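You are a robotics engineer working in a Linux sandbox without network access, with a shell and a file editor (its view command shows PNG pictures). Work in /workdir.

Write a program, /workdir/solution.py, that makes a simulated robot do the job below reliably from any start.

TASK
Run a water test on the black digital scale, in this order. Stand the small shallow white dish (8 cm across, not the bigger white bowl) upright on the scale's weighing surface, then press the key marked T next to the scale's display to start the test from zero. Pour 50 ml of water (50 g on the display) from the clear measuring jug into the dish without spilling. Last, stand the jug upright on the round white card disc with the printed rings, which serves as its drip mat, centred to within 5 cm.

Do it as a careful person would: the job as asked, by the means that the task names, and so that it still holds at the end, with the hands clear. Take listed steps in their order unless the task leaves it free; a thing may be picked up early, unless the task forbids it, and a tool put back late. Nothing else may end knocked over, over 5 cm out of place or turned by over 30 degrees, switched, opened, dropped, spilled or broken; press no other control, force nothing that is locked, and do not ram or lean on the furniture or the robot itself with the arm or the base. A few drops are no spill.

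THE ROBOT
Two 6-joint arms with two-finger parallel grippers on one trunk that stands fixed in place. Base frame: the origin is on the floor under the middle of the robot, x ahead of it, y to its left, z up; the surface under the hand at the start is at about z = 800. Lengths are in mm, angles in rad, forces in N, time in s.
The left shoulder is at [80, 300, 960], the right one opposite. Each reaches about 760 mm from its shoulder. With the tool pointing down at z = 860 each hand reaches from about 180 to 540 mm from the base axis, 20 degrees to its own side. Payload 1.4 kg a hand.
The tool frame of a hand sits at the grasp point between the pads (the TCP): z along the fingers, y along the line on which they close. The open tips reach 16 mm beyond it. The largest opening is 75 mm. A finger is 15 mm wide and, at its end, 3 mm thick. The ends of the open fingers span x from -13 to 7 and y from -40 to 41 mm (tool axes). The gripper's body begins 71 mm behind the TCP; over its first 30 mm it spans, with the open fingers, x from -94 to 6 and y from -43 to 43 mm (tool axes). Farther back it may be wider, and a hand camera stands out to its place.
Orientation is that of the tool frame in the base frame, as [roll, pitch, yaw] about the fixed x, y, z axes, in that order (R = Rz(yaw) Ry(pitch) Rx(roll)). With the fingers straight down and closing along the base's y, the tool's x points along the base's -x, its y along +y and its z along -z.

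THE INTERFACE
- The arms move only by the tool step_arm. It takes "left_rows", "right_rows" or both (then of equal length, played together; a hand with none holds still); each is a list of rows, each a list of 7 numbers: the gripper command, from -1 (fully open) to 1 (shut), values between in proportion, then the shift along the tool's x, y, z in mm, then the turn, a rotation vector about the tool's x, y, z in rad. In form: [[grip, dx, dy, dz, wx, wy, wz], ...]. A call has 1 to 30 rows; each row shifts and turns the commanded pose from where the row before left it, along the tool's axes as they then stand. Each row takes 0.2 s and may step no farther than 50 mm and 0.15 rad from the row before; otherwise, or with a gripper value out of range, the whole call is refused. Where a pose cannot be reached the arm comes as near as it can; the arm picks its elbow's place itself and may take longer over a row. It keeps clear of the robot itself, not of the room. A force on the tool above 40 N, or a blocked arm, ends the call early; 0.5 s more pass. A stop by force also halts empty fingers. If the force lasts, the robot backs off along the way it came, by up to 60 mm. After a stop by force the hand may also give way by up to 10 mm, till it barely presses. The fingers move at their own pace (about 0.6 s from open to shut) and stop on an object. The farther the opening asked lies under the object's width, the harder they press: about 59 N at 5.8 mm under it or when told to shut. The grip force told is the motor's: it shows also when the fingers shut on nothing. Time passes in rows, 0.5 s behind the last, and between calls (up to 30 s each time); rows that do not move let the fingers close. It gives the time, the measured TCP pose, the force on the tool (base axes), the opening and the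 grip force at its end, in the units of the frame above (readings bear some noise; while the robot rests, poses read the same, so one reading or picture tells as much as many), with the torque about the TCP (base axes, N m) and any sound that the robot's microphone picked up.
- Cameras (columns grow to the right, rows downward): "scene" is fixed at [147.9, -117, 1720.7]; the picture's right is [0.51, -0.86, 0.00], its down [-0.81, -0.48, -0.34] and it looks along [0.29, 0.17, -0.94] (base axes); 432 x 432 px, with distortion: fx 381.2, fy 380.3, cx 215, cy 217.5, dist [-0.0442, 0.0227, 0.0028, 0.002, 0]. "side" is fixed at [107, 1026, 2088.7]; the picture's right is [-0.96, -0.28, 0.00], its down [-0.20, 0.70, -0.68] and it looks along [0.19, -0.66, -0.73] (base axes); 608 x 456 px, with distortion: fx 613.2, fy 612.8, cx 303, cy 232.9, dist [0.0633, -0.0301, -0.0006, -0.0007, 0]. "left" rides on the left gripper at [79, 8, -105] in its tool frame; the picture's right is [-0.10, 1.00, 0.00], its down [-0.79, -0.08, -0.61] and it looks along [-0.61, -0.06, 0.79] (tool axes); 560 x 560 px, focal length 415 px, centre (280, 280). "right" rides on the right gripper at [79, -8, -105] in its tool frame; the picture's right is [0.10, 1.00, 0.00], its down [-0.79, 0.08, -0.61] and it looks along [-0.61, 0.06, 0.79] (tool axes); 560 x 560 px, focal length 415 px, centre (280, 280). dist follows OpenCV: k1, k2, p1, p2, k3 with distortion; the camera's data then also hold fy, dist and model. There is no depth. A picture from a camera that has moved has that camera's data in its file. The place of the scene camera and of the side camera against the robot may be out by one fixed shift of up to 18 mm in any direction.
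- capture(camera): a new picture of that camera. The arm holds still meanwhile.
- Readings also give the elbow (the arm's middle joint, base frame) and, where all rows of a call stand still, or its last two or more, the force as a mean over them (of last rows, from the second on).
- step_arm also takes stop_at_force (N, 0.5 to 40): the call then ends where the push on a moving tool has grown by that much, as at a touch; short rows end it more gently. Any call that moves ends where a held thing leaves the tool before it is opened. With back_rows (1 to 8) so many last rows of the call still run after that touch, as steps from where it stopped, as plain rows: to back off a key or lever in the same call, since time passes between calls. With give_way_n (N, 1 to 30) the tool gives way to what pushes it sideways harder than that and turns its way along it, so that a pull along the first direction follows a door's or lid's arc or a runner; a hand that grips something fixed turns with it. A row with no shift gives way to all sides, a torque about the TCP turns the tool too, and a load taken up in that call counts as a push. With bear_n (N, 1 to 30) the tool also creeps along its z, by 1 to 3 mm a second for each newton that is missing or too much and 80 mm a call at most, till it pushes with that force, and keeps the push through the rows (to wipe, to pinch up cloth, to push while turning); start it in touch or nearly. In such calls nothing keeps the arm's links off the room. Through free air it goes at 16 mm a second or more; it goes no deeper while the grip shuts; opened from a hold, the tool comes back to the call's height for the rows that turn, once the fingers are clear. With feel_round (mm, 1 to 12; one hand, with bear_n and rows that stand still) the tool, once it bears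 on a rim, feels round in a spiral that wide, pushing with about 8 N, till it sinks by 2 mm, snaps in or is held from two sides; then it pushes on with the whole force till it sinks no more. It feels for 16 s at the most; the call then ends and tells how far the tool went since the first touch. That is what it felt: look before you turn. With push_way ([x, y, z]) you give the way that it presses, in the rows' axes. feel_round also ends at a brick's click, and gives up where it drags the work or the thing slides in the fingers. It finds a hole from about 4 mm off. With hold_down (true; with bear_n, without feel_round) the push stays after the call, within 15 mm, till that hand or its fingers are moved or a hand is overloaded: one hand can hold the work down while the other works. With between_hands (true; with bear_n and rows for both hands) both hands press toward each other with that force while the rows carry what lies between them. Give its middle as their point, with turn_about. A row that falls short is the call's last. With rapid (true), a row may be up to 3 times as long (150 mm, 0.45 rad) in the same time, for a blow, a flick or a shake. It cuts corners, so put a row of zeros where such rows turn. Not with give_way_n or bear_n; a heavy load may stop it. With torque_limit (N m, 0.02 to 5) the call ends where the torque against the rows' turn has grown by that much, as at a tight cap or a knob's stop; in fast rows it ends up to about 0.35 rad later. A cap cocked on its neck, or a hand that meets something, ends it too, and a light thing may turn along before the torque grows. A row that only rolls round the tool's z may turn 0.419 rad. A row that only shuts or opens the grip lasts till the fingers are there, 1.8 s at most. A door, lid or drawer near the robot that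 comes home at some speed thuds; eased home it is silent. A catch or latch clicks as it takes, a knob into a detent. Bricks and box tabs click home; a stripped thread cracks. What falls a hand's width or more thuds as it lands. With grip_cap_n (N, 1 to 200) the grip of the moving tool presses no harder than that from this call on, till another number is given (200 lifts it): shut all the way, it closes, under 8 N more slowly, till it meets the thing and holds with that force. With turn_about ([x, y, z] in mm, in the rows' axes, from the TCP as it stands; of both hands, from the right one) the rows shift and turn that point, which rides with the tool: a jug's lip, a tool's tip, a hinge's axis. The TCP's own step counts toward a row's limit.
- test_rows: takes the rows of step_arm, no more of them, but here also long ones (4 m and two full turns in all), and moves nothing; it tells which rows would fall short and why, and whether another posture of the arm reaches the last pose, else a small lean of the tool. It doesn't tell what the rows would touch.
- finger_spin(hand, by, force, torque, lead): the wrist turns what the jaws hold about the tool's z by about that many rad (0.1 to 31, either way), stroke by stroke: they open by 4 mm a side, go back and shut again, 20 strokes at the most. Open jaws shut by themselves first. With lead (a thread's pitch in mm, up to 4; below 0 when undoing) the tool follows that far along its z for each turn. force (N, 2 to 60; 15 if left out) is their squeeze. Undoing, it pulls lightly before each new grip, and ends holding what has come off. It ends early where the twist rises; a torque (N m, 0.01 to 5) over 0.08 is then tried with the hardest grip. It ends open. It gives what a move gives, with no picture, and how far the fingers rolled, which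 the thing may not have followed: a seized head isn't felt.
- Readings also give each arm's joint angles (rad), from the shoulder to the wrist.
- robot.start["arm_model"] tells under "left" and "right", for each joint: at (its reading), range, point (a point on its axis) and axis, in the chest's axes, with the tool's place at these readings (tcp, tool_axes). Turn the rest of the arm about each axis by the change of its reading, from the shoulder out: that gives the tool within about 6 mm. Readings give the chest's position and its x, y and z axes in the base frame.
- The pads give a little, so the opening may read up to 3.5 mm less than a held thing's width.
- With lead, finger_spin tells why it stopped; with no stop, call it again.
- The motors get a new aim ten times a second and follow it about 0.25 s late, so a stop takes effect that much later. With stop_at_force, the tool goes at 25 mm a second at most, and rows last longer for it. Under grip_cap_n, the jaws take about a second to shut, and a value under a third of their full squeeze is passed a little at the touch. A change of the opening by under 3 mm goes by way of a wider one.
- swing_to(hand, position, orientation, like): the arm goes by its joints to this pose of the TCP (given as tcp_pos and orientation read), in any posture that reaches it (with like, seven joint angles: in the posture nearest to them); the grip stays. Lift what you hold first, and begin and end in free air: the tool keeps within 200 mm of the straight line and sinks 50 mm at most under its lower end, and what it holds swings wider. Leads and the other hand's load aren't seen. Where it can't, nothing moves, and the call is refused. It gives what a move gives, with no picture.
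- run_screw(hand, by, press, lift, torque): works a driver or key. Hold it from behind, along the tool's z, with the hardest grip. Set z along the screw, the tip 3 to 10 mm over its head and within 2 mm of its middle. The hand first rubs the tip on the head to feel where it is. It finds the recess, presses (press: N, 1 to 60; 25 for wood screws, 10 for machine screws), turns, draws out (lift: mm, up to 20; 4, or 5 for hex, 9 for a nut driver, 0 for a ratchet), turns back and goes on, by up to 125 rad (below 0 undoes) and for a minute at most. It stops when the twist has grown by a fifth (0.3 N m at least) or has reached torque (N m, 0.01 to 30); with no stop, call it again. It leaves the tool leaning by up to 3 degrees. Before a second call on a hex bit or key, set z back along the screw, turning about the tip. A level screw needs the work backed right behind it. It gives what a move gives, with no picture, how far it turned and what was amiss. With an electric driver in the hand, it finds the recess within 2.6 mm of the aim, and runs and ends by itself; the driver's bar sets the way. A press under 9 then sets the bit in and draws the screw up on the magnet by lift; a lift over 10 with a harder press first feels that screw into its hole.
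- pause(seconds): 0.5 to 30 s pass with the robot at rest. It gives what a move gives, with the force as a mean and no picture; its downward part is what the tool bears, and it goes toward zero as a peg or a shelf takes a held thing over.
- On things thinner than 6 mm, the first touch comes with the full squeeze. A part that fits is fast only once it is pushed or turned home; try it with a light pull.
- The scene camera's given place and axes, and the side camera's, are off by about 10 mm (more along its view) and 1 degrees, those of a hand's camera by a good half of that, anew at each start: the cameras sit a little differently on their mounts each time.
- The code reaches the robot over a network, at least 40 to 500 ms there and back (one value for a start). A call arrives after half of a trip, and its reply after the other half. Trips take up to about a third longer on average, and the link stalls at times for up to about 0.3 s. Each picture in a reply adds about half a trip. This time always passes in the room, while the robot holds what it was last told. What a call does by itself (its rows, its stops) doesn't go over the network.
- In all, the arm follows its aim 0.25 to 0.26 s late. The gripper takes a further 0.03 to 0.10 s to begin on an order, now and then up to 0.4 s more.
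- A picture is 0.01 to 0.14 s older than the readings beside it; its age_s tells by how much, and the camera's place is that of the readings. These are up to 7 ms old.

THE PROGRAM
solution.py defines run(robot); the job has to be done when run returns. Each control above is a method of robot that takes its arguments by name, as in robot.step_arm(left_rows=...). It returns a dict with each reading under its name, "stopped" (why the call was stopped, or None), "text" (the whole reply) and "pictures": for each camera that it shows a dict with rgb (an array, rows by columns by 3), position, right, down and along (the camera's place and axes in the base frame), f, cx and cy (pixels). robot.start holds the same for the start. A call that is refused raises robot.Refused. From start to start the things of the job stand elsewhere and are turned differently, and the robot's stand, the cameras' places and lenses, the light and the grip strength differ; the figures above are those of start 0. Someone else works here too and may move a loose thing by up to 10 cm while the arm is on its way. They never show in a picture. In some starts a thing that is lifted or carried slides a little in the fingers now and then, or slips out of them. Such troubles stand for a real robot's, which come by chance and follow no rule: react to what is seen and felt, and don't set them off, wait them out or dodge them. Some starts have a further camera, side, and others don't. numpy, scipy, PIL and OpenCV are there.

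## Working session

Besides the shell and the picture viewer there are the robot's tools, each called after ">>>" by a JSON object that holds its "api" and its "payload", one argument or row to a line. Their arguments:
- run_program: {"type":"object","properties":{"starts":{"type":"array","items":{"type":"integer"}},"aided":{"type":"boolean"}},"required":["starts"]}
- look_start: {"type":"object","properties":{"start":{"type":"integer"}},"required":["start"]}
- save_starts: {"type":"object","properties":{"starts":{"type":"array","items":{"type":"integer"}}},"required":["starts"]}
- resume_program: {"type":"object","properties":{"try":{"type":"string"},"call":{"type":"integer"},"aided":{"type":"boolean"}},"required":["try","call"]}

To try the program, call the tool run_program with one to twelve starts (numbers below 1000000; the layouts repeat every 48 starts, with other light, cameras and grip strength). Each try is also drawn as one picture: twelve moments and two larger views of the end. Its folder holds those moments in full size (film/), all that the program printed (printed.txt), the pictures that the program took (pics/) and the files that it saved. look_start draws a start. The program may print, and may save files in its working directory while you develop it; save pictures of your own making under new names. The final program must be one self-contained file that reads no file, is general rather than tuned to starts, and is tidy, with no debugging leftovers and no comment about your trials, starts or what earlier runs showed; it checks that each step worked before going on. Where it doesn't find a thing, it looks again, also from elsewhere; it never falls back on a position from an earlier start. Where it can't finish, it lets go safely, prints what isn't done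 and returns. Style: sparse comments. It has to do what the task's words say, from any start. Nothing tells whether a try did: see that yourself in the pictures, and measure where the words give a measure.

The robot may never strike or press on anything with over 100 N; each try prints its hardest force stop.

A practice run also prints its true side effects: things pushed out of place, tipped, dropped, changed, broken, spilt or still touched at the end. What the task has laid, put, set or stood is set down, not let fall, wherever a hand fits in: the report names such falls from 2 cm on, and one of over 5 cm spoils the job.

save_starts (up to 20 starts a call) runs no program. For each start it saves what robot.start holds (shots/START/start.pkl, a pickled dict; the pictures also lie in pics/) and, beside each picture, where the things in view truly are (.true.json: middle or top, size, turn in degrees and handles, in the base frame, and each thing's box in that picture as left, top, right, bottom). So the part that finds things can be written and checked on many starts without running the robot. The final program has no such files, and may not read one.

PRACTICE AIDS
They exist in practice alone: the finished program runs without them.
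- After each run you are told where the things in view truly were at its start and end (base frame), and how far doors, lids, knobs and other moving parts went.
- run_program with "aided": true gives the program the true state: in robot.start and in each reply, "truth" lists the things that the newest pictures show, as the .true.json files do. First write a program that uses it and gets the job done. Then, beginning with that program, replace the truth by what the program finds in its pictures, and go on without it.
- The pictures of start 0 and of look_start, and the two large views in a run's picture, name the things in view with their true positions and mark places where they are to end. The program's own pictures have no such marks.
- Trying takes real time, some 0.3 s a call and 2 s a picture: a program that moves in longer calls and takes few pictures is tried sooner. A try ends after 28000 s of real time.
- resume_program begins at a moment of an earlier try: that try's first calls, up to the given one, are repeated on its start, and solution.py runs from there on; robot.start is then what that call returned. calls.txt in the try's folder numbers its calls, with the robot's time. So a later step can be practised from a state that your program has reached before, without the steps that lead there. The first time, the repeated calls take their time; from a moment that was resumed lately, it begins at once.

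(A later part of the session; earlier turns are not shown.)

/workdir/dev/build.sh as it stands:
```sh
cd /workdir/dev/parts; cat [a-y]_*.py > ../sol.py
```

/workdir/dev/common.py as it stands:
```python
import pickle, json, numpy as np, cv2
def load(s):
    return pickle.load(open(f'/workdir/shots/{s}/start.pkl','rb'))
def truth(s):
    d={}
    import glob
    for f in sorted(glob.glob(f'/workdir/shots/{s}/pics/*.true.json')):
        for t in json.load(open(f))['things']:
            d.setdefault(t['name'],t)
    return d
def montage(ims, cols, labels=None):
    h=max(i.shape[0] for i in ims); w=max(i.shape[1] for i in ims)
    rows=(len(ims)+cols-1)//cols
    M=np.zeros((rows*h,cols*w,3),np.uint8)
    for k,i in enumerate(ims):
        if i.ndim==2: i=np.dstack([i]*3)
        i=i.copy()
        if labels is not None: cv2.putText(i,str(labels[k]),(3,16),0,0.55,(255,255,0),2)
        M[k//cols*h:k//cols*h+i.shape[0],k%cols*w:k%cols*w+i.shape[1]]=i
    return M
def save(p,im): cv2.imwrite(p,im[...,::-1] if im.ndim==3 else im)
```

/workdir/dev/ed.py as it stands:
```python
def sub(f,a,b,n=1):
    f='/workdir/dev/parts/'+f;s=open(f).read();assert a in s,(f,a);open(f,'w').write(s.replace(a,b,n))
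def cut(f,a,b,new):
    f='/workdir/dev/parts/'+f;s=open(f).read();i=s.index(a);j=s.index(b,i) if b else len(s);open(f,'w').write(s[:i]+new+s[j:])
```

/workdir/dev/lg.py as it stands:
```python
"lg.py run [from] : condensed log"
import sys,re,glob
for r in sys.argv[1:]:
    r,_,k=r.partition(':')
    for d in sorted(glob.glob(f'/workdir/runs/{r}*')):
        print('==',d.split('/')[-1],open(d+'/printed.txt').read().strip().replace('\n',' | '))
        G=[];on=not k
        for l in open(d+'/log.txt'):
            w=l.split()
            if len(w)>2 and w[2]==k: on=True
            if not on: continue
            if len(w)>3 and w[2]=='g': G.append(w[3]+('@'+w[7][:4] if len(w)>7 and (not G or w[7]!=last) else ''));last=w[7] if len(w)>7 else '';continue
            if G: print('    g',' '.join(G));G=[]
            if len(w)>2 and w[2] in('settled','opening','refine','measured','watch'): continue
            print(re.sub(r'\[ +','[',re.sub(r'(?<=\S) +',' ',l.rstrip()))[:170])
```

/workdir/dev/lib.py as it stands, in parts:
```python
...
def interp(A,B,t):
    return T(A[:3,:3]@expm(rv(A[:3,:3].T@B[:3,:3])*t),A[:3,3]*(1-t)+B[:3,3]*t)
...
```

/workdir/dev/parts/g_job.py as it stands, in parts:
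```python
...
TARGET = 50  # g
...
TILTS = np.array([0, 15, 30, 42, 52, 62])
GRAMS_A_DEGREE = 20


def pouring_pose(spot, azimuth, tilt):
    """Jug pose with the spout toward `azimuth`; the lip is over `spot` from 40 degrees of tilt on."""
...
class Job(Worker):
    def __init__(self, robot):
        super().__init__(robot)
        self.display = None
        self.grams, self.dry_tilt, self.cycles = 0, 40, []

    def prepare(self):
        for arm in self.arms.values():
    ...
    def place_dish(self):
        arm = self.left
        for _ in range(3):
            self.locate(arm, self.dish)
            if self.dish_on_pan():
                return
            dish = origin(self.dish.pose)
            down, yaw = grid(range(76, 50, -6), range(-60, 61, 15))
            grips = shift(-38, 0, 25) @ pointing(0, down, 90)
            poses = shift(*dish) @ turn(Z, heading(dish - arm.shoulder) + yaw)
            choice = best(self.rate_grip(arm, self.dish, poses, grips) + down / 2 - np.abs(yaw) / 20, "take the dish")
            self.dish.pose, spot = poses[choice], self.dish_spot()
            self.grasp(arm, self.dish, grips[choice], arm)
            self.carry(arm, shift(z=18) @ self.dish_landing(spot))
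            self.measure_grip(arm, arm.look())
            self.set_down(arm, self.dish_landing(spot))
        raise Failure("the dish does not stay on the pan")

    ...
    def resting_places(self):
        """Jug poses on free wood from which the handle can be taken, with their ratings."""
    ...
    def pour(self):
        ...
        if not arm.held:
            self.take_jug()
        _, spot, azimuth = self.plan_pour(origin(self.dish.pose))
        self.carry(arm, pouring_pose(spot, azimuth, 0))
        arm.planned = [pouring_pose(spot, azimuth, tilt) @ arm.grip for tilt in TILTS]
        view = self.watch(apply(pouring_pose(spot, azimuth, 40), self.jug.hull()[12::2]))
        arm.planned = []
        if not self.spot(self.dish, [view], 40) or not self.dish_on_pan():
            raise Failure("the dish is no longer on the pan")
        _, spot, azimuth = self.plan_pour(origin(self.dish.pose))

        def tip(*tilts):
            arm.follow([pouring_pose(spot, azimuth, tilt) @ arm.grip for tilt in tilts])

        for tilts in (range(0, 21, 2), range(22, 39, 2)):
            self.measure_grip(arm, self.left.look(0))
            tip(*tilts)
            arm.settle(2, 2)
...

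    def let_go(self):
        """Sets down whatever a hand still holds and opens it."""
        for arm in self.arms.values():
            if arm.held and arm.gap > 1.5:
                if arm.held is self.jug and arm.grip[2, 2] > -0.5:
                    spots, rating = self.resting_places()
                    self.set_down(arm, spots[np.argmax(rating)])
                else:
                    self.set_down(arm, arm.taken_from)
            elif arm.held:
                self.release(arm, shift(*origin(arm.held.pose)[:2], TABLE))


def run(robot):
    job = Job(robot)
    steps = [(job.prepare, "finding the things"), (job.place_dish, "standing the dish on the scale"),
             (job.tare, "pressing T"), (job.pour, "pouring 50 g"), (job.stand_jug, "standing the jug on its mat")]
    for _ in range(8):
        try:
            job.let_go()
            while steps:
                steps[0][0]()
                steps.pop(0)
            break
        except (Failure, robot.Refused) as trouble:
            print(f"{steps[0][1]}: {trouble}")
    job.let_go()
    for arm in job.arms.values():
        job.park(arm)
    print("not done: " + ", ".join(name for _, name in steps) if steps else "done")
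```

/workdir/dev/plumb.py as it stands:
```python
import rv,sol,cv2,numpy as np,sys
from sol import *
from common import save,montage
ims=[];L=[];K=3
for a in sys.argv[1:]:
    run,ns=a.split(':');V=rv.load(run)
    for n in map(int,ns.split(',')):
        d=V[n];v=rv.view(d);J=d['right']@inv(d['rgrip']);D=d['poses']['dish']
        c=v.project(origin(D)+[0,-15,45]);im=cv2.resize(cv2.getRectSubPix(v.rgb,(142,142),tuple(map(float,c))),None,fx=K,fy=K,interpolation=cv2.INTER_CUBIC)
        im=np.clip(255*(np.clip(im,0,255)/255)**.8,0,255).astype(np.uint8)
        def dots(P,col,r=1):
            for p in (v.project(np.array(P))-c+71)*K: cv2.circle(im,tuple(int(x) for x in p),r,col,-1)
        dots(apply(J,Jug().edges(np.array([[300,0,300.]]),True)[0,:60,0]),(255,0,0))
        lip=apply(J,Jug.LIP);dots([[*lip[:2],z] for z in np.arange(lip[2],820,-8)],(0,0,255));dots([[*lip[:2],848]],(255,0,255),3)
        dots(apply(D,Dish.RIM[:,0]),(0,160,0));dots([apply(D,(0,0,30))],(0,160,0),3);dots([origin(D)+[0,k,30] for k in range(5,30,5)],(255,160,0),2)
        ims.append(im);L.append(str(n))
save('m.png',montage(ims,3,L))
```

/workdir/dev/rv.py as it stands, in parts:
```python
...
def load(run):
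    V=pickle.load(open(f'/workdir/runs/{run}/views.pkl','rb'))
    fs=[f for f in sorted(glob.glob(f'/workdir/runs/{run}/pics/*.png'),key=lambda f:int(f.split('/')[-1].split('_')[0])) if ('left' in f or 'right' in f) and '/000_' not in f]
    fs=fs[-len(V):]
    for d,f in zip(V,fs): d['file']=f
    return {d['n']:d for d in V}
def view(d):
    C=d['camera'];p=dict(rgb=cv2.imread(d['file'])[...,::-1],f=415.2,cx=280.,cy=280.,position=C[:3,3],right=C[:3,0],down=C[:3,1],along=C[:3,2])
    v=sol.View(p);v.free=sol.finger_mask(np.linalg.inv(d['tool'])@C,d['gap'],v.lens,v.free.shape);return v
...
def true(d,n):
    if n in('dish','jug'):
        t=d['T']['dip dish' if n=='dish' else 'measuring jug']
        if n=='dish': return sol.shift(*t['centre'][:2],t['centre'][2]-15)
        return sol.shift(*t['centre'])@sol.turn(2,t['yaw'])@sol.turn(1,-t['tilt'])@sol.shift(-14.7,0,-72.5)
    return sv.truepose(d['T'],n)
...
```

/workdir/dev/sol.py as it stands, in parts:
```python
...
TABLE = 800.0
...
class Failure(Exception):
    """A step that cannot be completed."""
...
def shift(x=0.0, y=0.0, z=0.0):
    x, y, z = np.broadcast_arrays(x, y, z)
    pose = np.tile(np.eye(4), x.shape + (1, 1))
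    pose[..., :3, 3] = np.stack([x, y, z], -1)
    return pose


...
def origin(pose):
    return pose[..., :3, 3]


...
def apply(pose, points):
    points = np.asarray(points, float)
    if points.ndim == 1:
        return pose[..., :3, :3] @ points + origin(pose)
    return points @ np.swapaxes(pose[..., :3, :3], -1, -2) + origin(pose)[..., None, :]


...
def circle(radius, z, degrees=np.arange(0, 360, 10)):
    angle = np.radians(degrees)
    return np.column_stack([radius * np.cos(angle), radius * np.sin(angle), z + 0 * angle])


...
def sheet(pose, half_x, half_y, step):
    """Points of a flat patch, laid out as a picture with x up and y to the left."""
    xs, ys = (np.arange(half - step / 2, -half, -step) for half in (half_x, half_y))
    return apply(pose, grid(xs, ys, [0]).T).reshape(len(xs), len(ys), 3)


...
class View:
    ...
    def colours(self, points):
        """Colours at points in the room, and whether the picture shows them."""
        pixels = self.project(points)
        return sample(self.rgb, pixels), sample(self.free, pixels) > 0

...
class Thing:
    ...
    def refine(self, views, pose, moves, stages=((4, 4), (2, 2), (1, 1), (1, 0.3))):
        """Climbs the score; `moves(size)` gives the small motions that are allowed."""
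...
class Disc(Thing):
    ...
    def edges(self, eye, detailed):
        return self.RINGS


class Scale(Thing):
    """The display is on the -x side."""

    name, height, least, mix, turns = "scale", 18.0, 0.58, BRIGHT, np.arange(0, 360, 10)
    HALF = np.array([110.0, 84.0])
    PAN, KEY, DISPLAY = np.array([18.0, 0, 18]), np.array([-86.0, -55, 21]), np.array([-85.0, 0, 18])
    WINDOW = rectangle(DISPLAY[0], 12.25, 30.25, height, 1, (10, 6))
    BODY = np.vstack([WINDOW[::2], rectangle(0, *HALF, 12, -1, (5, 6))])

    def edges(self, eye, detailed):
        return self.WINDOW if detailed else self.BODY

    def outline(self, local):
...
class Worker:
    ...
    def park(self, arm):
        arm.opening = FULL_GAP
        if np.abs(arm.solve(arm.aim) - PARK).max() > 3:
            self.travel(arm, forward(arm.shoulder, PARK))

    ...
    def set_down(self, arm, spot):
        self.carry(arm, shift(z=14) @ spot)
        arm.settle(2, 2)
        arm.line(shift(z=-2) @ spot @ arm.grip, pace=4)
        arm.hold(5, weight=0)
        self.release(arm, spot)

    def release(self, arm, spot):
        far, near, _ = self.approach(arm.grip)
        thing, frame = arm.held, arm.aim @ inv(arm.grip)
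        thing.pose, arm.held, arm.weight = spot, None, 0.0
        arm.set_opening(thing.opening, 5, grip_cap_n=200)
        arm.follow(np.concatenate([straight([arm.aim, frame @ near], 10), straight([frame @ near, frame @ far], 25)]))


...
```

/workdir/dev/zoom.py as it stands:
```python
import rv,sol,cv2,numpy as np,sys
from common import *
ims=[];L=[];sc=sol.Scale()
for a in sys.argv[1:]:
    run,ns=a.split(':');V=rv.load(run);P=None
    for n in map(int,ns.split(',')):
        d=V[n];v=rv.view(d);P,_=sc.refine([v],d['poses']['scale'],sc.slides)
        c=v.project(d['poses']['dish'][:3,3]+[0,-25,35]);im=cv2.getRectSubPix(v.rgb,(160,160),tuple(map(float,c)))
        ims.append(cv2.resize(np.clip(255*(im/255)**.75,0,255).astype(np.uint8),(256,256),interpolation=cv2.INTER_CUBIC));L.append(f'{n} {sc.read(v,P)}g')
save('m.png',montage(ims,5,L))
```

```bash
cd /workdir/dev; python - <<'E'
from ed import *
f='g_job.py'
sub(f,'''        self.grams, self.dry_tilt, self.cycles = 0, 40, []
''','''        self.grams, self.dry_tilt, self.cycles = 0, 40, []
        self.steps = list(STEPS)
''')
sub(f,'''GRAMS_A_DEGREE = 20
''','''GRAMS_A_DEGREE = 20
STEPS = {"prepare": "finding the things", "place_dish": "standing the dish on the scale", "tare": "pressing T",
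         "pour": "pouring 50 g", "stand_jug": "standing the jug on its mat"}
''')
sub(f,'''                return
            dish = origin(self.dish.pose)
''','''                return
            if self.grams:
                raise Failure("the dish has left the pan with water in it")
            dish = origin(self.dish.pose)
''')
sub(f,'''            raise Failure("the dish is no longer on the pan")
''','''            self.steps[:0] = ["place_dish"] if self.grams else ["place_dish", "tare"]
            raise Failure("the dish is no longer where it was put")
''')
cut(f,'    def let_go(self):',None,'''    def let_go(self):
        """Sets down whatever a hand still holds and opens it."""
        for arm in self.arms.values():
            arm.planned = []
        for arm in self.arms.values():
            if arm.held and arm.gap > 1.5:
                if arm.held is self.jug and arm.grip[2, 2] > -0.5:
                    self.park(self.left)
                    spots, rating = self.resting_places()
                    self.set_down(arm, spots[np.argmax(rating)])
                else:
                    self.set_down(arm, arm.taken_from)
            elif arm.held:
                self.release(arm, shift(*origin(arm.held.pose)[:2], TABLE))

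    def work(self):
        self.let_go()
        while self.steps:
            getattr(self, self.steps[0])()
            self.steps.pop(0)

    def withdraw(self):
        self.let_go()
        for arm in self.arms.values():
            self.park(arm)


def run(robot):
    job = Job(robot)
    for stage, tries in ((job.work, 10), (job.withdraw, 3)):
        for _ in range(tries):
            try:
                stage()
                break
            except (Failure, robot.Refused) as trouble:
                print(trouble)
    if abs(job.grams - TARGET) > 4 and "pour" not in job.steps:
        job.steps.append("pour")
    print(f"the display shows {job.grams} g")
    print("not done: " + ", ".join(STEPS[step] for step in job.steps) if job.steps else "done")
''')
E
sh build.sh
```

```text
(no output)
```

>>> {"api": "run_program", "payload": {
  "starts": [1,4,5],
  "aided": true
}}

```text
start 1: the program ran to its end; ended at 323 s after 256 calls; force stops 0; side effects: none; picture: runs/023_start1/film.png
truly, at the start (base frame, mm): dip dish middle [405.0, 281.0, 815.0], turned -5.0 degrees; kitchen scale pan top [658.0, 90.0, 818.0], turned -90.0 degrees; kitchen scale tare button middle [554.0, 35.0, 819.0], slid to -0.0 (shut 0.0, open 2.0); measuring jug middle [479.0, -221.0, 872.0], turned 59.0 degrees; braiding disc middle [719.0, -103.0, 801.0], turned 177.0 degrees; gift box lid middle [645.0, 305.0, 824.0], turned -86.0 degrees; gift box middle [645.0, 305.0, 815.0], turned -86.0 degrees; spray bottle middle [405.0, 575.0, 935.0], turned -180.0 degrees; sponge middle [515.0, 575.0, 816.0]; spray bottle trigger middle [442.0, 575.0, 1025.0], turned to -0.0 degrees (shut 0.0, open 20.0); silver bangle middle [645.0, 480.0, 804.0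], turned -90.0 degrees; kitchen scale middle [640.0, 90.0, 809.0], turned -90.0 degrees; resin pendant middle [713.0, 423.0, 803.0], turned -30.0 degrees; copper wire reel middle [740.0, 335.0, 810.0], turned -90.0 degrees; silver ring middle [715.0, 480.0, 803.0], turned -90.0 degrees; steel bench block middle [645.0, -520.0, 810.0], turned -85.0 degrees
truly, at the end (base frame, mm): dip dish middle [656.0, 92.0, 833.0], turned -38.0 degrees; kitchen scale pan top [658.0, 90.0, 818.0], turned -90.0 degrees; kitchen scale tare button middle [554.0, 35.0, 819.0], slid to -0.0 (shut 0.0, open 2.0); measuring jug middle [716.0, -114.0, 874.0], turned -113.0 degrees; braiding disc middle [719.0, -103.0, 801.0], turned 177.0 degrees; spray bottle trigger middle [442.0, 575.0, 1025.0], turned to -0.0 degrees (shut 0.0, open 20.0); spray bottle middle [405.0, 575.0, 935.0], turned -180.0 degrees
truly, parts that move: kitchen scale tare button slides from 0 (shut) to 2 (open) mm: -0 at the start, -0 to 0.6 on the way, -0 at the end; spray bottle trigger turns from 0 (shut) to 20 (open) degrees: -0 at the start, -0 to -0 on the way, -0 at the end; tweezer leg turns from 0 (shut) to 8 (open) degrees: -0 at the start, -0 to -0 on the way, -0 at the end; amber bracelet second link turns from 0 (shut) to 100 (open) degrees: -0 at the start, -0 to -0 on the way, -0 at the end; green bag zip turns from 0 (shut) to 80 (open) degrees: -0 at the start, -0 to -0 on the way, -0 at the end; eye pin bag zip turns from 0 (shut) to 80 (open) degrees: -0 at the start, -0 to -0 on the way, -0 at the end; dark bracelet last link turns from 0 (shut) to 100 (open) degrees: -0 at the start, -0 to -0 on the way, -0 at the end; dark bracelet fifth link turns from 0 (shut) to 100 (open) degrees: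 -0 at the start, -0 to -0 on the way, -0 at the end
the display shows 49 g
done

start 4: the program ran to its end; ended at 434 s after 262 calls; force stops 0; side effects: none; picture: runs/023_start4/film.png
truly, at the start (base frame, mm): dip dish middle [442.0, 139.0, 815.0], turned 120.0 degrees; kitchen scale pan top [658.0, 40.0, 818.0], turned -90.0 degrees; kitchen scale tare button middle [554.0, -15.0, 819.0], slid to -0.0 (shut 0.0, open 2.0); measuring jug middle [415.0, -113.0, 872.0], turned 113.0 degrees; braiding disc middle [622.0, -121.0, 801.0], turned -90.0 degrees; spray bottle middle [405.0, 525.0, 935.0], turned -180.0 degrees; gift box lid middle [645.0, 255.0, 824.0], turned -86.0 degrees; gift box middle [645.0, 255.0, 815.0], turned -86.0 degrees; resin pendant middle [713.0, 373.0, 803.0], turned -30.0 degrees; copper wire reel middle [740.0, 285.0, 810.0], turned -90.0 degrees; kitchen scale middle [640.0, 40.0, 809.0], turned -90.0 degrees; steel bench block middle [645.0, -570.0, 810.0], turned -85.0 degrees; bead bowl middle [795.0, -410.0, 826.0], turned -90.0 degrees; copper blank middle [715.0, -575.0, 801.0], turned -90.0 degrees; crimp bead packet middle [795.0, -146.0, 802.0], turned -90.0 degrees; leather tag middle [762.0, -524.0, 801.0], turned -96.0 degrees
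truly, at the end (base frame, mm): dip dish middle [651.0, 43.0, 833.0], turned 103.0 degrees; kitchen scale pan top [658.0, 40.0, 818.0], turned -90.0 degrees; kitchen scale tare button middle [554.0, -15.0, 819.0], slid to -0.0 (shut 0.0, open 2.0); measuring jug middle [611.0, -134.0, 874.0], turned -132.0 degrees; braiding disc middle [622.0, -121.0, 801.0], turned -90.0 degrees; spray bottle middle [405.0, 525.0, 935.0], turned -180.0 degrees
truly, parts that move: kitchen scale tare button slides from 0 (shut) to 2 (open) mm: -0 at the start, -0 to 1 on the way, -0 at the end; tweezer leg turns from 0 (shut) to 8 (open) degrees: -0 at the start, -0 to -0 on the way, -0 at the end; amber bracelet second link turns from 0 (shut) to 100 (open) degrees: -0 at the start, -0 to -0 on the way, -0 at the end; spray bottle trigger turns from 0 (shut) to 20 (open) degrees: -0 at the start, -0 to -0 on the way, -0 at the end; eye pin bag zip turns from 0 (shut) to 80 (open) degrees: -0 at the start, -0 to -0 on the way, -0 at the end; dark bracelet last link turns from 0 (shut) to 100 (open) degrees: -0 at the start, -0 to -0 on the way, -0 at the end; green bag zip turns from 0 (shut) to 80 (open) degrees: -0 at the start, -0 to -0 on the way, -0 at the end
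the display shows 51 g
done

start 5: the program ran to its end; ended at 312 s after 200 calls; force stops 0; side effects: none; picture: runs/023_start5/film.png
truly, at the start (base frame, mm): dip dish middle [414.0, 382.0, 815.0], turned -54.0 degrees; kitchen scale pan top [608.0, 140.0, 818.0], turned -90.0 degrees; kitchen scale tare button middle [504.0, 85.0, 819.0], slid to -0.0 (shut 0.0, open 2.0); measuring jug middle [387.0, -136.0, 872.0], turned -2.0 degrees; braiding disc middle [543.0, -207.0, 801.0], turned 5.0 degrees; gift box lid middle [595.0, 355.0, 824.0], turned -86.0 degrees; gift box middle [595.0, 355.0, 815.0], turned -86.0 degrees; kitchen scale middle [590.0, 140.0, 809.0], turned -90.0 degrees; steel bench block middle [595.0, -470.0, 810.0], turned -85.0 degrees; silver bangle middle [595.0, 530.0, 804.0], turned -90.0 degrees; copper wire reel middle [690.0, 385.0, 810.0], turned -90.0 degrees; resin pendant middle [663.0, 473.0, 803.0], turned -30.0 degrees; spray bottle middle [355.0, 625.0, 935.0], turned -180.0 degrees; copper blank middle [665.0, -475.0, 801.0], turned -90.0 degrees; sponge middle [465.0, 625.0, 816.0]; rubber stamp middle [590.0, -580.0, 839.0], turned -10.0 degrees
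truly, at the end (base frame, mm): dip dish middle [608.0, 139.0, 833.0], turned -80.0 degrees; kitchen scale pan top [608.0, 140.0, 818.0], turned -90.0 degrees; kitchen scale tare button middle [504.0, 85.0, 819.0], slid to -0.0 (shut 0.0, open 2.0); measuring jug middle [532.0, -214.0, 874.0], turned -138.0 degrees; braiding disc middle [543.0, -207.0, 801.0], turned 5.0 degrees; spray bottle trigger middle [392.0, 625.0, 1025.0], turned to -0.0 degrees (shut 0.0, open 20.0); spray bottle middle [355.0, 625.0, 935.0], turned -180.0 degrees
truly, parts that move: kitchen scale tare button slides from 0 (shut) to 2 (open) mm: -0 at the start, -0 to 1.6 on the way, -0 at the end; spray bottle trigger turns from 0 (shut) to 20 (open) degrees: -0 at the start, -0 to -0 on the way, -0 at the end; tweezer leg turns from 0 (shut) to 8 (open) degrees: -0 at the start, -0 to -0 on the way, -0 at the end; green bag zip turns from 0 (shut) to 80 (open) degrees: -0 at the start, -0 to -0 on the way, -0 at the end; eye pin bag zip turns from 0 (shut) to 80 (open) degrees: -0 at the start, -0 to -0 on the way, -0 at the end; amber bracelet second link turns from 0 (shut) to 100 (open) degrees: -0 at the start, -0 to -0 on the way, -0 at the end; head pin bag zip turns from 0 (shut) to 80 (open) degrees: -0 at the start, -0 to -0 on the way, -0 at the end; dark bracelet last link turns from 0 (shut) to 100 (open) degrees: -0 at the start, -0 to -0 on the way, -0 at the end
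the display shows 52 g
done
```

```bash
cd /workdir/dev; cp sol.py good_023.py; python lg.py 023_start1:dose 023_start4:dose 023_start5:dose | cut -c1-420; grep -h "FAIL\|STOPPED\|MOVED\|TEXT" ../runs/023_*/log.txt | cut -c1-170
```

```text
== 023_start1 the display shows 49 g | done
 256.9 #169 dose
    g 0@41.3 0@42.3 0@43.5 0@44.6 0@45.4 0@46.2 0@47.6 0@48.9 0@49.1 0@50.5 0@51.7 2@52.7 3 4 6 6 7 8 12@53.0 13 14 14 15 16 17 21@53.6 22 24 24 24 26 26 31@54.3 33 33 35 36 37 38 40 41 41 42 43 44 45 46 49@48.3 49 49
 287.2 #238 stand_jug
 290.5 #241 search disc 0.28 err [-3.6 1.3 0. ] tilt 0/0
 294.7 #242 set_down right
 297.9 #243 carried off [2.3 -1.5 6.2] [0.5 -1.1 -0.6] gap 9.8 held err [-4. -4.3 -1. ] tilt 1/3 yaw -1 [820.0, 973.0]
 307.1 #249 released ['err [-6.1 -1.5 0.5] tilt 0/0 yaw -0']
 307.1 #249 locate right jug
 317.5 #255 search jug 0.50 err [-1.8 1.9 -1.5] tilt 0/0 yaw 1
 317.5 #255 search disc 0.27 err [91.1 -70.7 0. ] tilt 0/0
 323.2 #256 END
== 023_start4 the display shows 51 g | done
 351.5 #192 dose
    g 0@41.0 0@41.8 0@43.0 0@43.9 0@45.0 0@46.2 0@47.4 0@48.5 0@49.2 0@50.4 0@51.3 0@52.5 0@53.0 7@54.5 9 11 18@54.8 20 21 28@55.2 30 33 34 36 37 42@55.4 44 45 47 51@50.1 51 51
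 393.4 #245 stand_jug
 397.0 #248 search disc 0.51 err [-4. -2.6 0. ] tilt 0/0
 402.8 #249 set_down right
 407.0 #250 carried off [1.2 1.5 3.2] [0.6 -0.7 -0.2] gap 9.7 held err [-1.5 0.9 2. ] tilt 1/2 yaw -1 [816.0, 967.0]
 416.3 #255 released ['err [-2.9 -0.5 0.5] tilt 0/0 yaw -0']
 416.3 #255 locate right jug
 428.5 #261 search jug 0.53 err [-1.9 -0.5 -1.5] tilt 0/0 yaw 0
 428.5 #261 search disc 0.26 err [6.3 -0.3 0. ] tilt 0/0
 433.7 #262 END
== 023_start5 the display shows 52 g | done
 232.7 #133 dose
    g 0@41.4 0@42.5 0@43.6 0@44.5 0@45.7 0@46.2 0@47.1 0@48.4 0@49.5 0@50.6 0@51.6 11@52.7 13 15 17 24@52.8 26 27 29 34@53.0 36 37 38 39 44@53.8 46 48 52@48.6 52 52
 269.6 #182 stand_jug
 275.8 #185 search disc 0.83 err [-5. 2.4 0. ] tilt 0/0
 281.4 #186 set_down right
 286.2 #187 carried off [2.6 0.1 1.5] [0.5 -1.3 -0.2] gap 9.9 held err [-3. -2.3 -1.2] tilt 1/2 yaw -1 [818.0, 969.0]
 293.3 #192 TEXT right hand out of reach, approached as far as the arm can: row 1 (row 1: the arm can't take that pose from this posture; short by 0.0 mm and 0.052 rad)
 296.1 #193 released ['err [-5. -0.4 0.5] tilt 0/0 yaw -0']
 296.1 #193 locate right jug
 307.3 #199 search jug 0.51 err [-0.3 0.5 -1.5] tilt 0/0 yaw -0
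 307.3 #199 search disc 0.26 err [-0.3 -62.3 0. ] tilt 0/0
 312.2 #200 END
 118.8 #77          MOVED dip dish [654.0, 93.0, 835.0] -40.0 -> [656.0, 92.0, 833.0] -38.0 0
 133.6 #73          MOVED dip dish [655.0, 42.0, 838.0] 103.0 -> [657.0, 44.0, 833.0] 108.0 0
 135.6 #74        MOVED dip dish [657.0, 44.0, 833.0] 108.0 -> [651.0, 43.0, 833.0] 103.0 0
 154.2 #86    TEXT heard: click
 155.3 #89    TEXT heard: click
 293.3 #192          TEXT right hand out of reach, approached as far as the arm can: row 1 (row 1: the arm can't take that pose from this posture; short by 0.0 mm and 0.0
```

View /workdir/runs/023_start1/film.png

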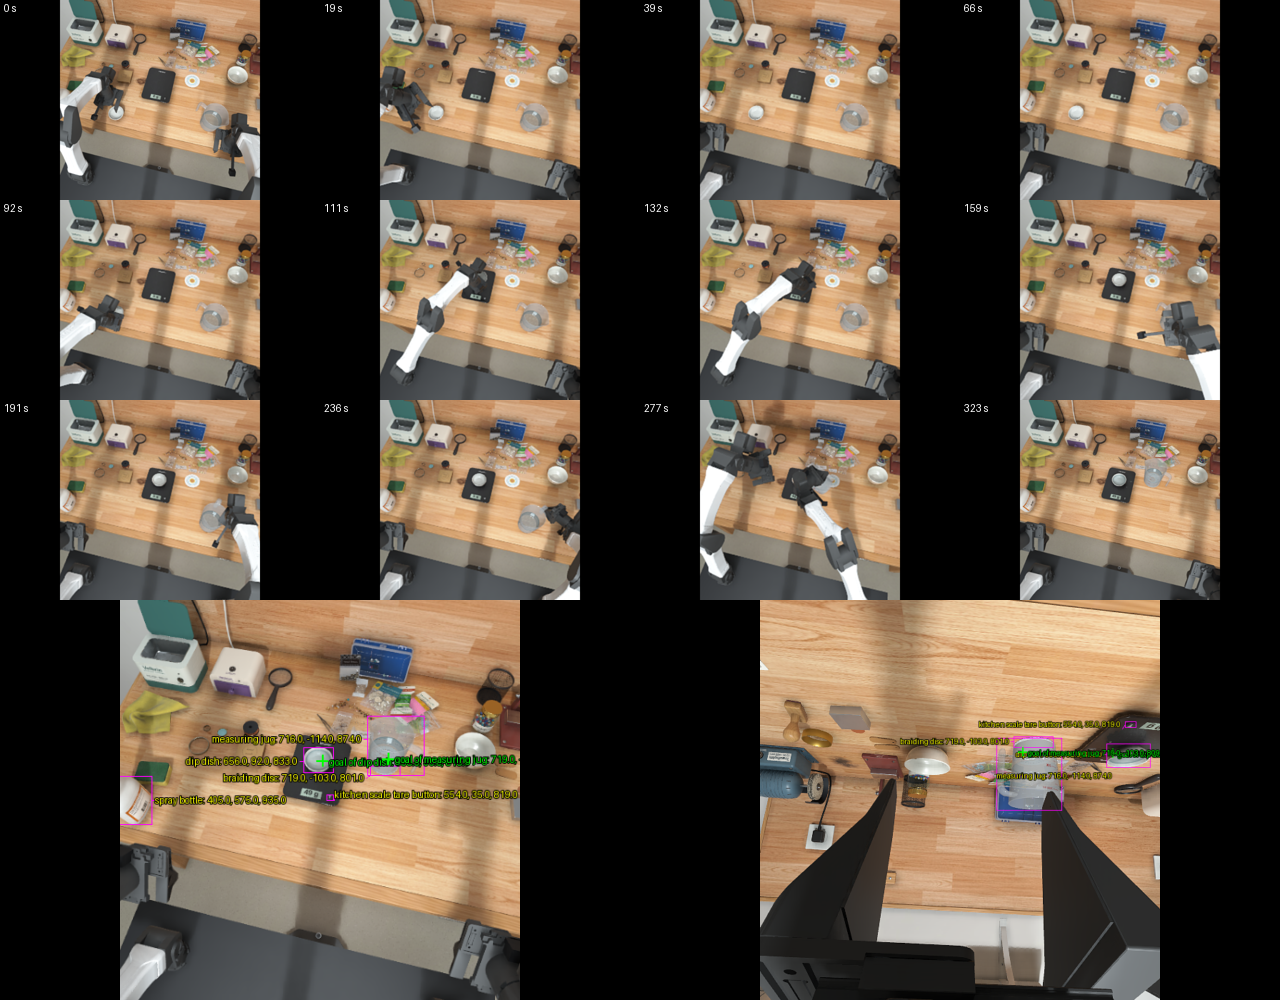

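```bash
cd /workdir/dev; python rv.py 3 420 disc 023_start1:241,252,255 023_start4:248,258,261 023_start5:185,196,199
```

```text
(no output)
```

View /workdir/dev/m.png

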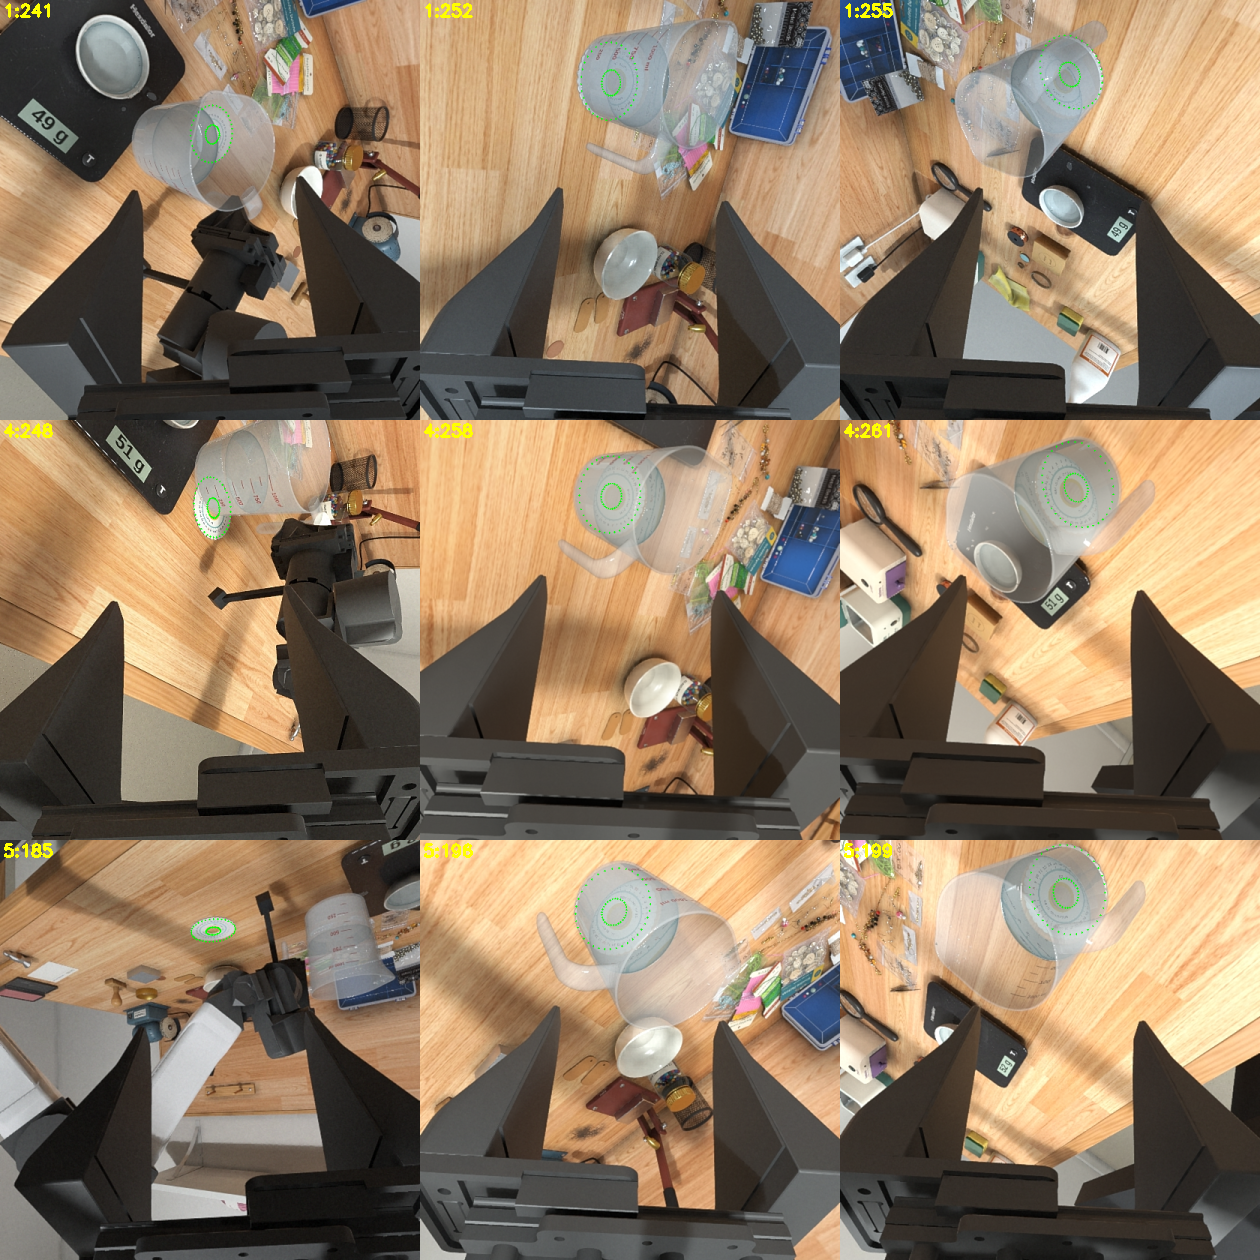

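```bash
cd /workdir/dev; cat > t.py <<'E'
import rv,sol,numpy as np,glob,cv2
from sol import *
from common import *
np.set_printoptions(precision=2,suppress=True,linewidth=200)
ims=[];L=[]
for run,ns in (('022_start4',(83,)),('023_start1',(241,252,255)),('023_start4',(248,258,261)),('023_start5',(185,196,199))):
    V=rv.load(run)
    for n in ns:
        d=V[n];v=rv.view(d);P=rv.true(d,'disc');D=Disc()
        if n==83:
            P,s=D.refine([v],P,D.slides)
            for r in range(6,50,1):
                c=np.log(v.colours(apply(P,circle(r,2,np.arange(0,360,2))))[0]+12).mean(0);print(r,(c[2]-c[0]).round(2),c[1].round(2),end=' | ')
        im=v.colours(sheet(P@shift(z=2),64,64,.5))[0];ims.append(np.clip(im,0,255).astype(np.uint8));L.append(str(n))
save('m.png',montage(ims,5,L))
E
python t.py
```

```text
6 -0.53 5.25 | 7 -0.52 5.25 | 8 -0.53 5.24 | 9 -0.53 5.24 | 10 -0.55 5.22 | 11 -0.78 5.07 | 12 -0.83 5.24 | 13 -0.89 5.35 | 14 -0.86 5.33 | 15 -0.56 5.37 | 16 -0.23 5.52 | 17 -0.08 5.53 | 18 -0.03 5.53 | 19 -0.02 5.52 | 20 -0.01 5.44 | 21 -0.01 5.44 | 22 -0.01 5.47 | 23 -0.02 5.53 | 24 -0.02 5.53 | 25 0.01 5.55 | 26 0.08 5.51 | 27 0.19 5.29 | 28 0.14 5.39 | 29 0.05 5.52 | 30 -0.0 5.51 | 31 -0.02 5.53 | 32 -0.02 5.48 | 33 -0.01 5.37 | 34 -0.01 5.37 | 35 -0.02 5.43 | 36 -0.02 5.53 | 37 -0.03 5.53 | 38 -0.03 5.52 | 39 -0.03 5.52 | 40 -0.03 5.52 | 41 -0.03 5.52 | 42 -0.03 5.52 | 43 -0.03 5.52 | 44 -0.04 5.51 | 45 -0.07 5.51 | 46 -0.16 5.41 | 47 -0.36 5.19 | 48 -0.53 5.15 | 49 -0.58 5.2 | 
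```

View /workdir/dev/m.png

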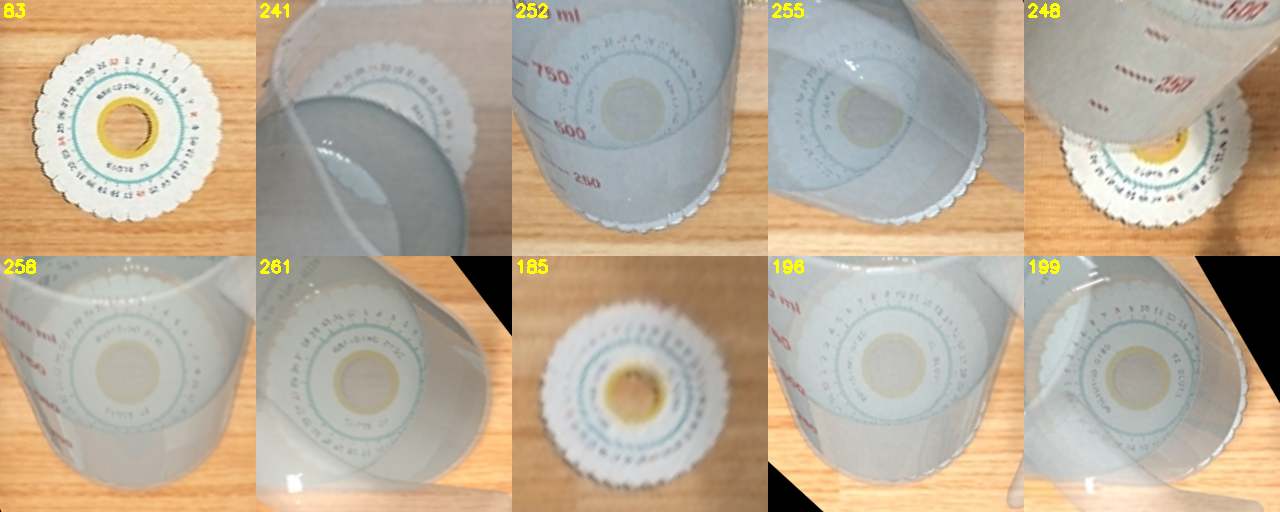

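```bash
cd /workdir/dev; python - <<'E'
from ed import *
f='d_things.py'
sub(f,'''        return self.RINGS
''','''        return self.RINGS

    def glimpse(self, view):
        """Pose and score of the best match of the printed rings, which show even through the jug."""
        points = sheet(self.pose @ shift(z=self.height), 150, 150, 1.0)
        colours, shown = view.colours(points)
        blueness = cv2.GaussianBlur(np.log(colours + 12) @ np.float32([-1, 0, 1]), (0, 0), 1)
        blueness -= cv2.GaussianBlur(blueness, (0, 0), 4)
        radii = norm(sheet(shift(), 32, 32, 1.0), axis=-1)
        rings = np.float32(np.interp(radii, [10, 11.5, 14, 16.5, 25.5, 27.3, 29.5], [-5, -8, -9, 0, 0, 2, 0]))
        rings -= cv2.GaussianBlur(rings, (0, 0), 4)
        matches = cv2.matchTemplate(blueness / (np.abs(blueness) + 0.03) * shown, rings, cv2.TM_CCOEFF_NORMED)
        _, score, _, (column, row) = cv2.minMaxLoc(matches)
        return shift(*points[row:row + 64, column:column + 64].mean((0, 1))[:2], TABLE), score
''')
E
sh build.sh; cat > t.py <<'E'
import rv,sol,numpy as np,glob,cv2
from sol import *
from common import *
np.set_printoptions(precision=0,suppress=True,linewidth=200)
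for run,ns in (('022_start4',(83,)),('023_start1',(241,252,255)),('023_start4',(248,258,261)),('023_start5',(185,196,199))):
    V=rv.load(run)
    for n in ns:
        d=V[n];v=rv.view(d);P=rv.true(d,'disc');D=Disc();D.pose=P
        p,s=D.glimpse(v);print(n,origin(p)-origin(P),round(s,2),end=' ')
        for o in ((160,0),(-160,0),(0,160),(0,-160)):
            D.pose=shift(*o)@P;print(round(D.glimpse(v)[1],2),end=' ')
        print()
E
python t.py
```

```text
83 [-2.  0.  0.] 0.77 0.25 0.51 0.25 0.21 
241 [99. 14.  0.] 0.23 0.24 0.44 0.26 0.23 
252 [10.  3.  0.] 0.52 0.29 0.24 0.29 0.41 
255 [ 6. 14.  0.] 0.53 0.24 0.22 0.22 0.27 
248 [-3. -3.  0.] 0.38 0.24 0.36 0.24 0.25 
258 [6. 0. 0.] 0.64 0.27 0.23 0.27 0.41 
261 [1. 9. 0.] 0.57 0.21 0.87 0.28 0.2 
185 [-5.  3.  0.] 0.63 0.24 0.22 0.26 0.24 
196 [9. 1. 0.] 0.55 0.25 0.64 0.25 0.51 
199 [3. 7. 0.] 0.6 0.22 0.44 0.23 0.21 
```

```bash
cd /workdir/dev; python - <<'E'
from ed import *
f='d_things.py'
sub(f,'''        matches = cv2.matchTemplate(blueness / (np.abs(blueness) + 0.03) * shown, rings, cv2.TM_CCOEFF_NORMED)
        _, score, _, (column, row) = cv2.minMaxLoc(matches)
''','''        matches = cv2.matchTemplate(blueness / (np.abs(blueness) + 0.03), rings, cv2.TM_CCOEFF_NORMED)
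        _, score, _, (column, row) = cv2.minMaxLoc(matches * shown[32:-31, 32:-31])
''')
E
sh build.sh; cat > t.py <<'E'
import rv,sol,numpy as np,glob,cv2
from sol import *
from common import *
np.set_printoptions(precision=0,suppress=True,linewidth=200)
ims=[];L=[]
for run,ns in (('022_start4',(83,)),('023_start1',(241,252,255)),('023_start4',(248,258,261)),('023_start5',(185,196,199))):
    V=rv.load(run)
    for n in ns:
        d=V[n];v=rv.view(d);P=rv.true(d,'disc');D=Disc();D.pose=P
        p,s=D.glimpse(v);print(n,origin(p)-origin(P),round(s,2),end=' ')
        for o in ((160,0),(-160,0),(0,160),(0,-160)):
            D.pose=shift(*o)@P;p,s=D.glimpse(v);print(round(s,2),end=' ')
            if s>.33: ims.append(np.clip(v.colours(sheet(p,64,64,1))[0],0,255).astype(np.uint8));L.append(f'{s:.2f}')
        print()
save('m.png',montage(ims,8,L))
E
python t.py
```

```text
83 [-2.  0.  0.] 0.77 0.25 0.22 0.25 0.21 
241 [99. 14.  0.] 0.23 0.24 0.25 0.29 0.26 
252 [10.  3.  0.] 0.52 0.31 0.25 0.31 0.26 
255 [ 6. 14.  0.] 0.53 0.23 0.22 0.22 0.27 
248 [-3. -3.  0.] 0.38 0.24 0.23 0.28 0.25 
258 [6. 0. 0.] 0.64 0.27 0.28 0.27 0.24 
261 [1. 9. 0.] 0.57 0.23 0.28 0.28 0.26 
185 [-5.  3.  0.] 0.63 0.24 0.22 0.26 0.24 
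196 [9. 1. 0.] 0.55 0.25 0.2 0.25 0.26 
199 [3. 7. 0.] 0.6 0.24 0.23 0.22 0.23 Traceback (most recent call last):
  File "/workdir/dev/t.py", line 15, in <module>
    save('m.png',montage(ims,8,L))
                 ~~~~~~~^^^^^^^^^
  File "/workdir/dev/common.py", line 12, in montage
    h=max(i.shape[0] for i in ims); w=max(i.shape[1] for i in ims)
ValueError: max() iterable argument is empty
```

```bash
cd /workdir/dev; for s in 1 4 5; do awk '$3=="g" && $6!=last && $6>50 {printf "t%s g%s aim %s at %s true %s | ",$1,$4,$6,$8,$(NF-2); last=$6}' ../runs/023_start$s/log.txt; echo; echo; done; python zoom.py 023_start1:193,197,203,210,218,224,230,235 023_start4:222,232,243 023_start5:158,167,175,180
```

```text
t268.9 g0 aim 51.00 at 51.72 true 52/53 | t269.8 g2 aim 52.00 at 52.70 true 53/54 | t271.7 g12 aim 52.38 at 53.00 true 53/54 | t273.6 g21 aim 53.00 at 53.61 true 54/55 | t275.5 g31 aim 53.57 at 54.36 true 54/56 | 

t368.7 g0 aim 51.00 at 51.35 true 51/51 | t370.1 g0 aim 52.00 at 52.56 true 53/52 | t371.5 g0 aim 53.00 at 53.02 true 53/53 | t372.9 g7 aim 54.00 at 54.51 true 55/54 | t375.2 g18 aim 54.68 at 54.80 true 55/54 | t377.4 g28 aim 55.59 at 55.29 true 55/55 | t380.9 g42 aim 55.95 at 55.40 true 55/55 | 

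t249.4 g0 aim 51.00 at 51.64 true 52/54 | t250.7 g11 aim 52.00 at 52.72 true 53/55 | t253.1 g24 aim 52.58 at 52.86 true 53/55 | t255.5 g34 aim 53.21 at 53.00 true 53/55 | t258.3 g44 aim 53.56 at 53.81 true 54/56 | 
Traceback (most recent call last):
  File "/workdir/dev/zoom.py", line 7, in <module>
    d=V[n];v=rv.view(d);P,_=sc.refine([v],d['poses']['scale'],sc.slides)
      ~^^^
KeyError: 193
```

```bash
cd /workdir/dev; sed -i 's/d=V\[n\];v=rv.view(d);P,_=sc.refine/n=min(V,key=lambda k:abs(k-n));d=V[n];v=rv.view(d);P,_=sc.refine/' zoom.py; python zoom.py 023_start1:195,203,218,230,235 023_start4:219,222,232,239,243 023_start5:156,160,167,175,180
```

```text
(no output)
```

View /workdir/dev/m.png

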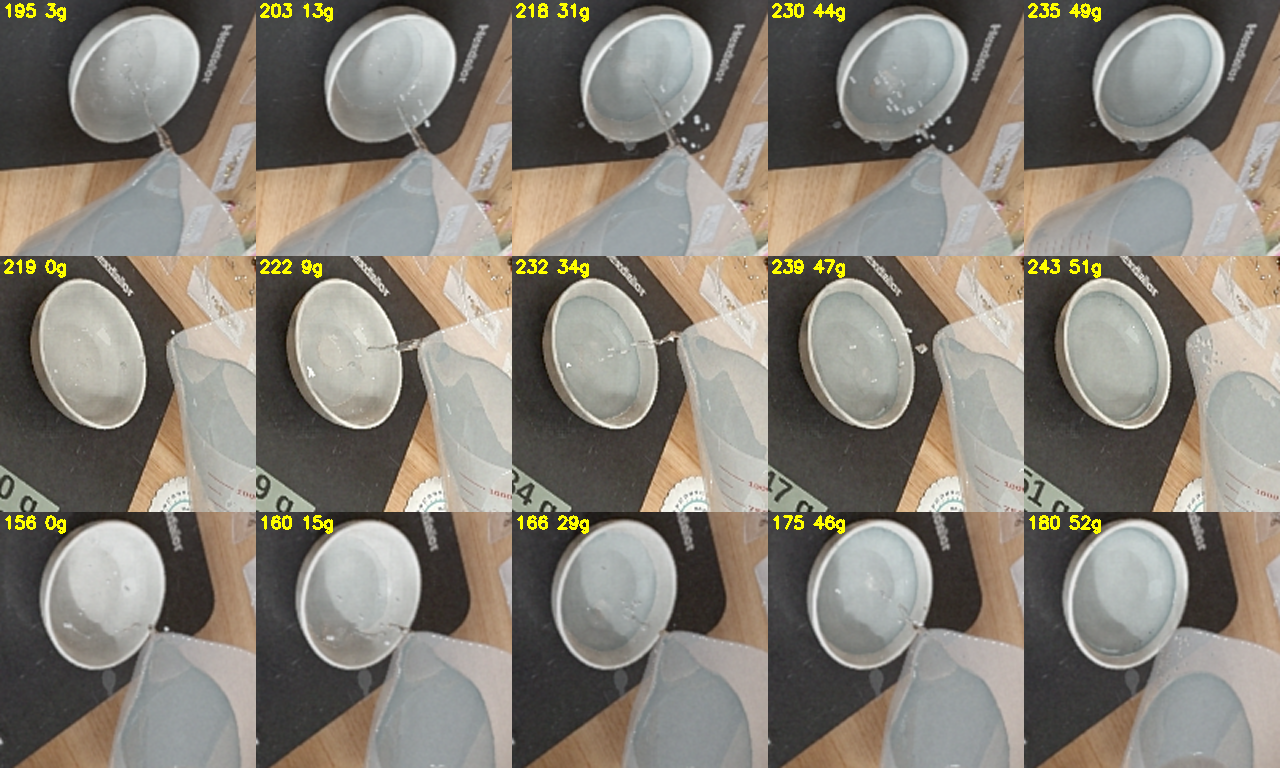

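```bash
cd /workdir/dev; sed -i 's/        d=V\[n\];v=rv.view(d);J=/        n=min(V,key=lambda k:abs(k-n));d=V[n];v=rv.view(d);J=/; s/ims.append(im);L.append(str(n))/ims.append(im);L.append(f"{n} {(lip-origin(D)).round()}")/' plumb.py; python plumb.py 023_start1:203,212,218 023_start5:154,156,160; grep -h "fit jug" ../runs/023_start[15]/log.txt
```

```text
 249.3 #162      fit jug 0.46 err [-2.4  0.   1.2] tilt 3/3 yaw -2
 254.2 #166      fit jug 0.48 err [-2.6  2.   1. ] tilt 19/20 yaw -1
 256.9 #168      fit jug 0.38 err [-1.6  0.1  0.7] tilt 38/39 yaw -0
 224.0 #126      fit jug 0.50 err [-1.5  0.3  1. ] tilt 0/1 yaw -0
 229.7 #130      fit jug 0.46 err [-1.8  1.9  0.6] tilt 20/22 yaw -1
 232.7 #132      fit jug 0.45 err [-1.7 -1.3 -2.5] tilt 38/40 yaw -1
```

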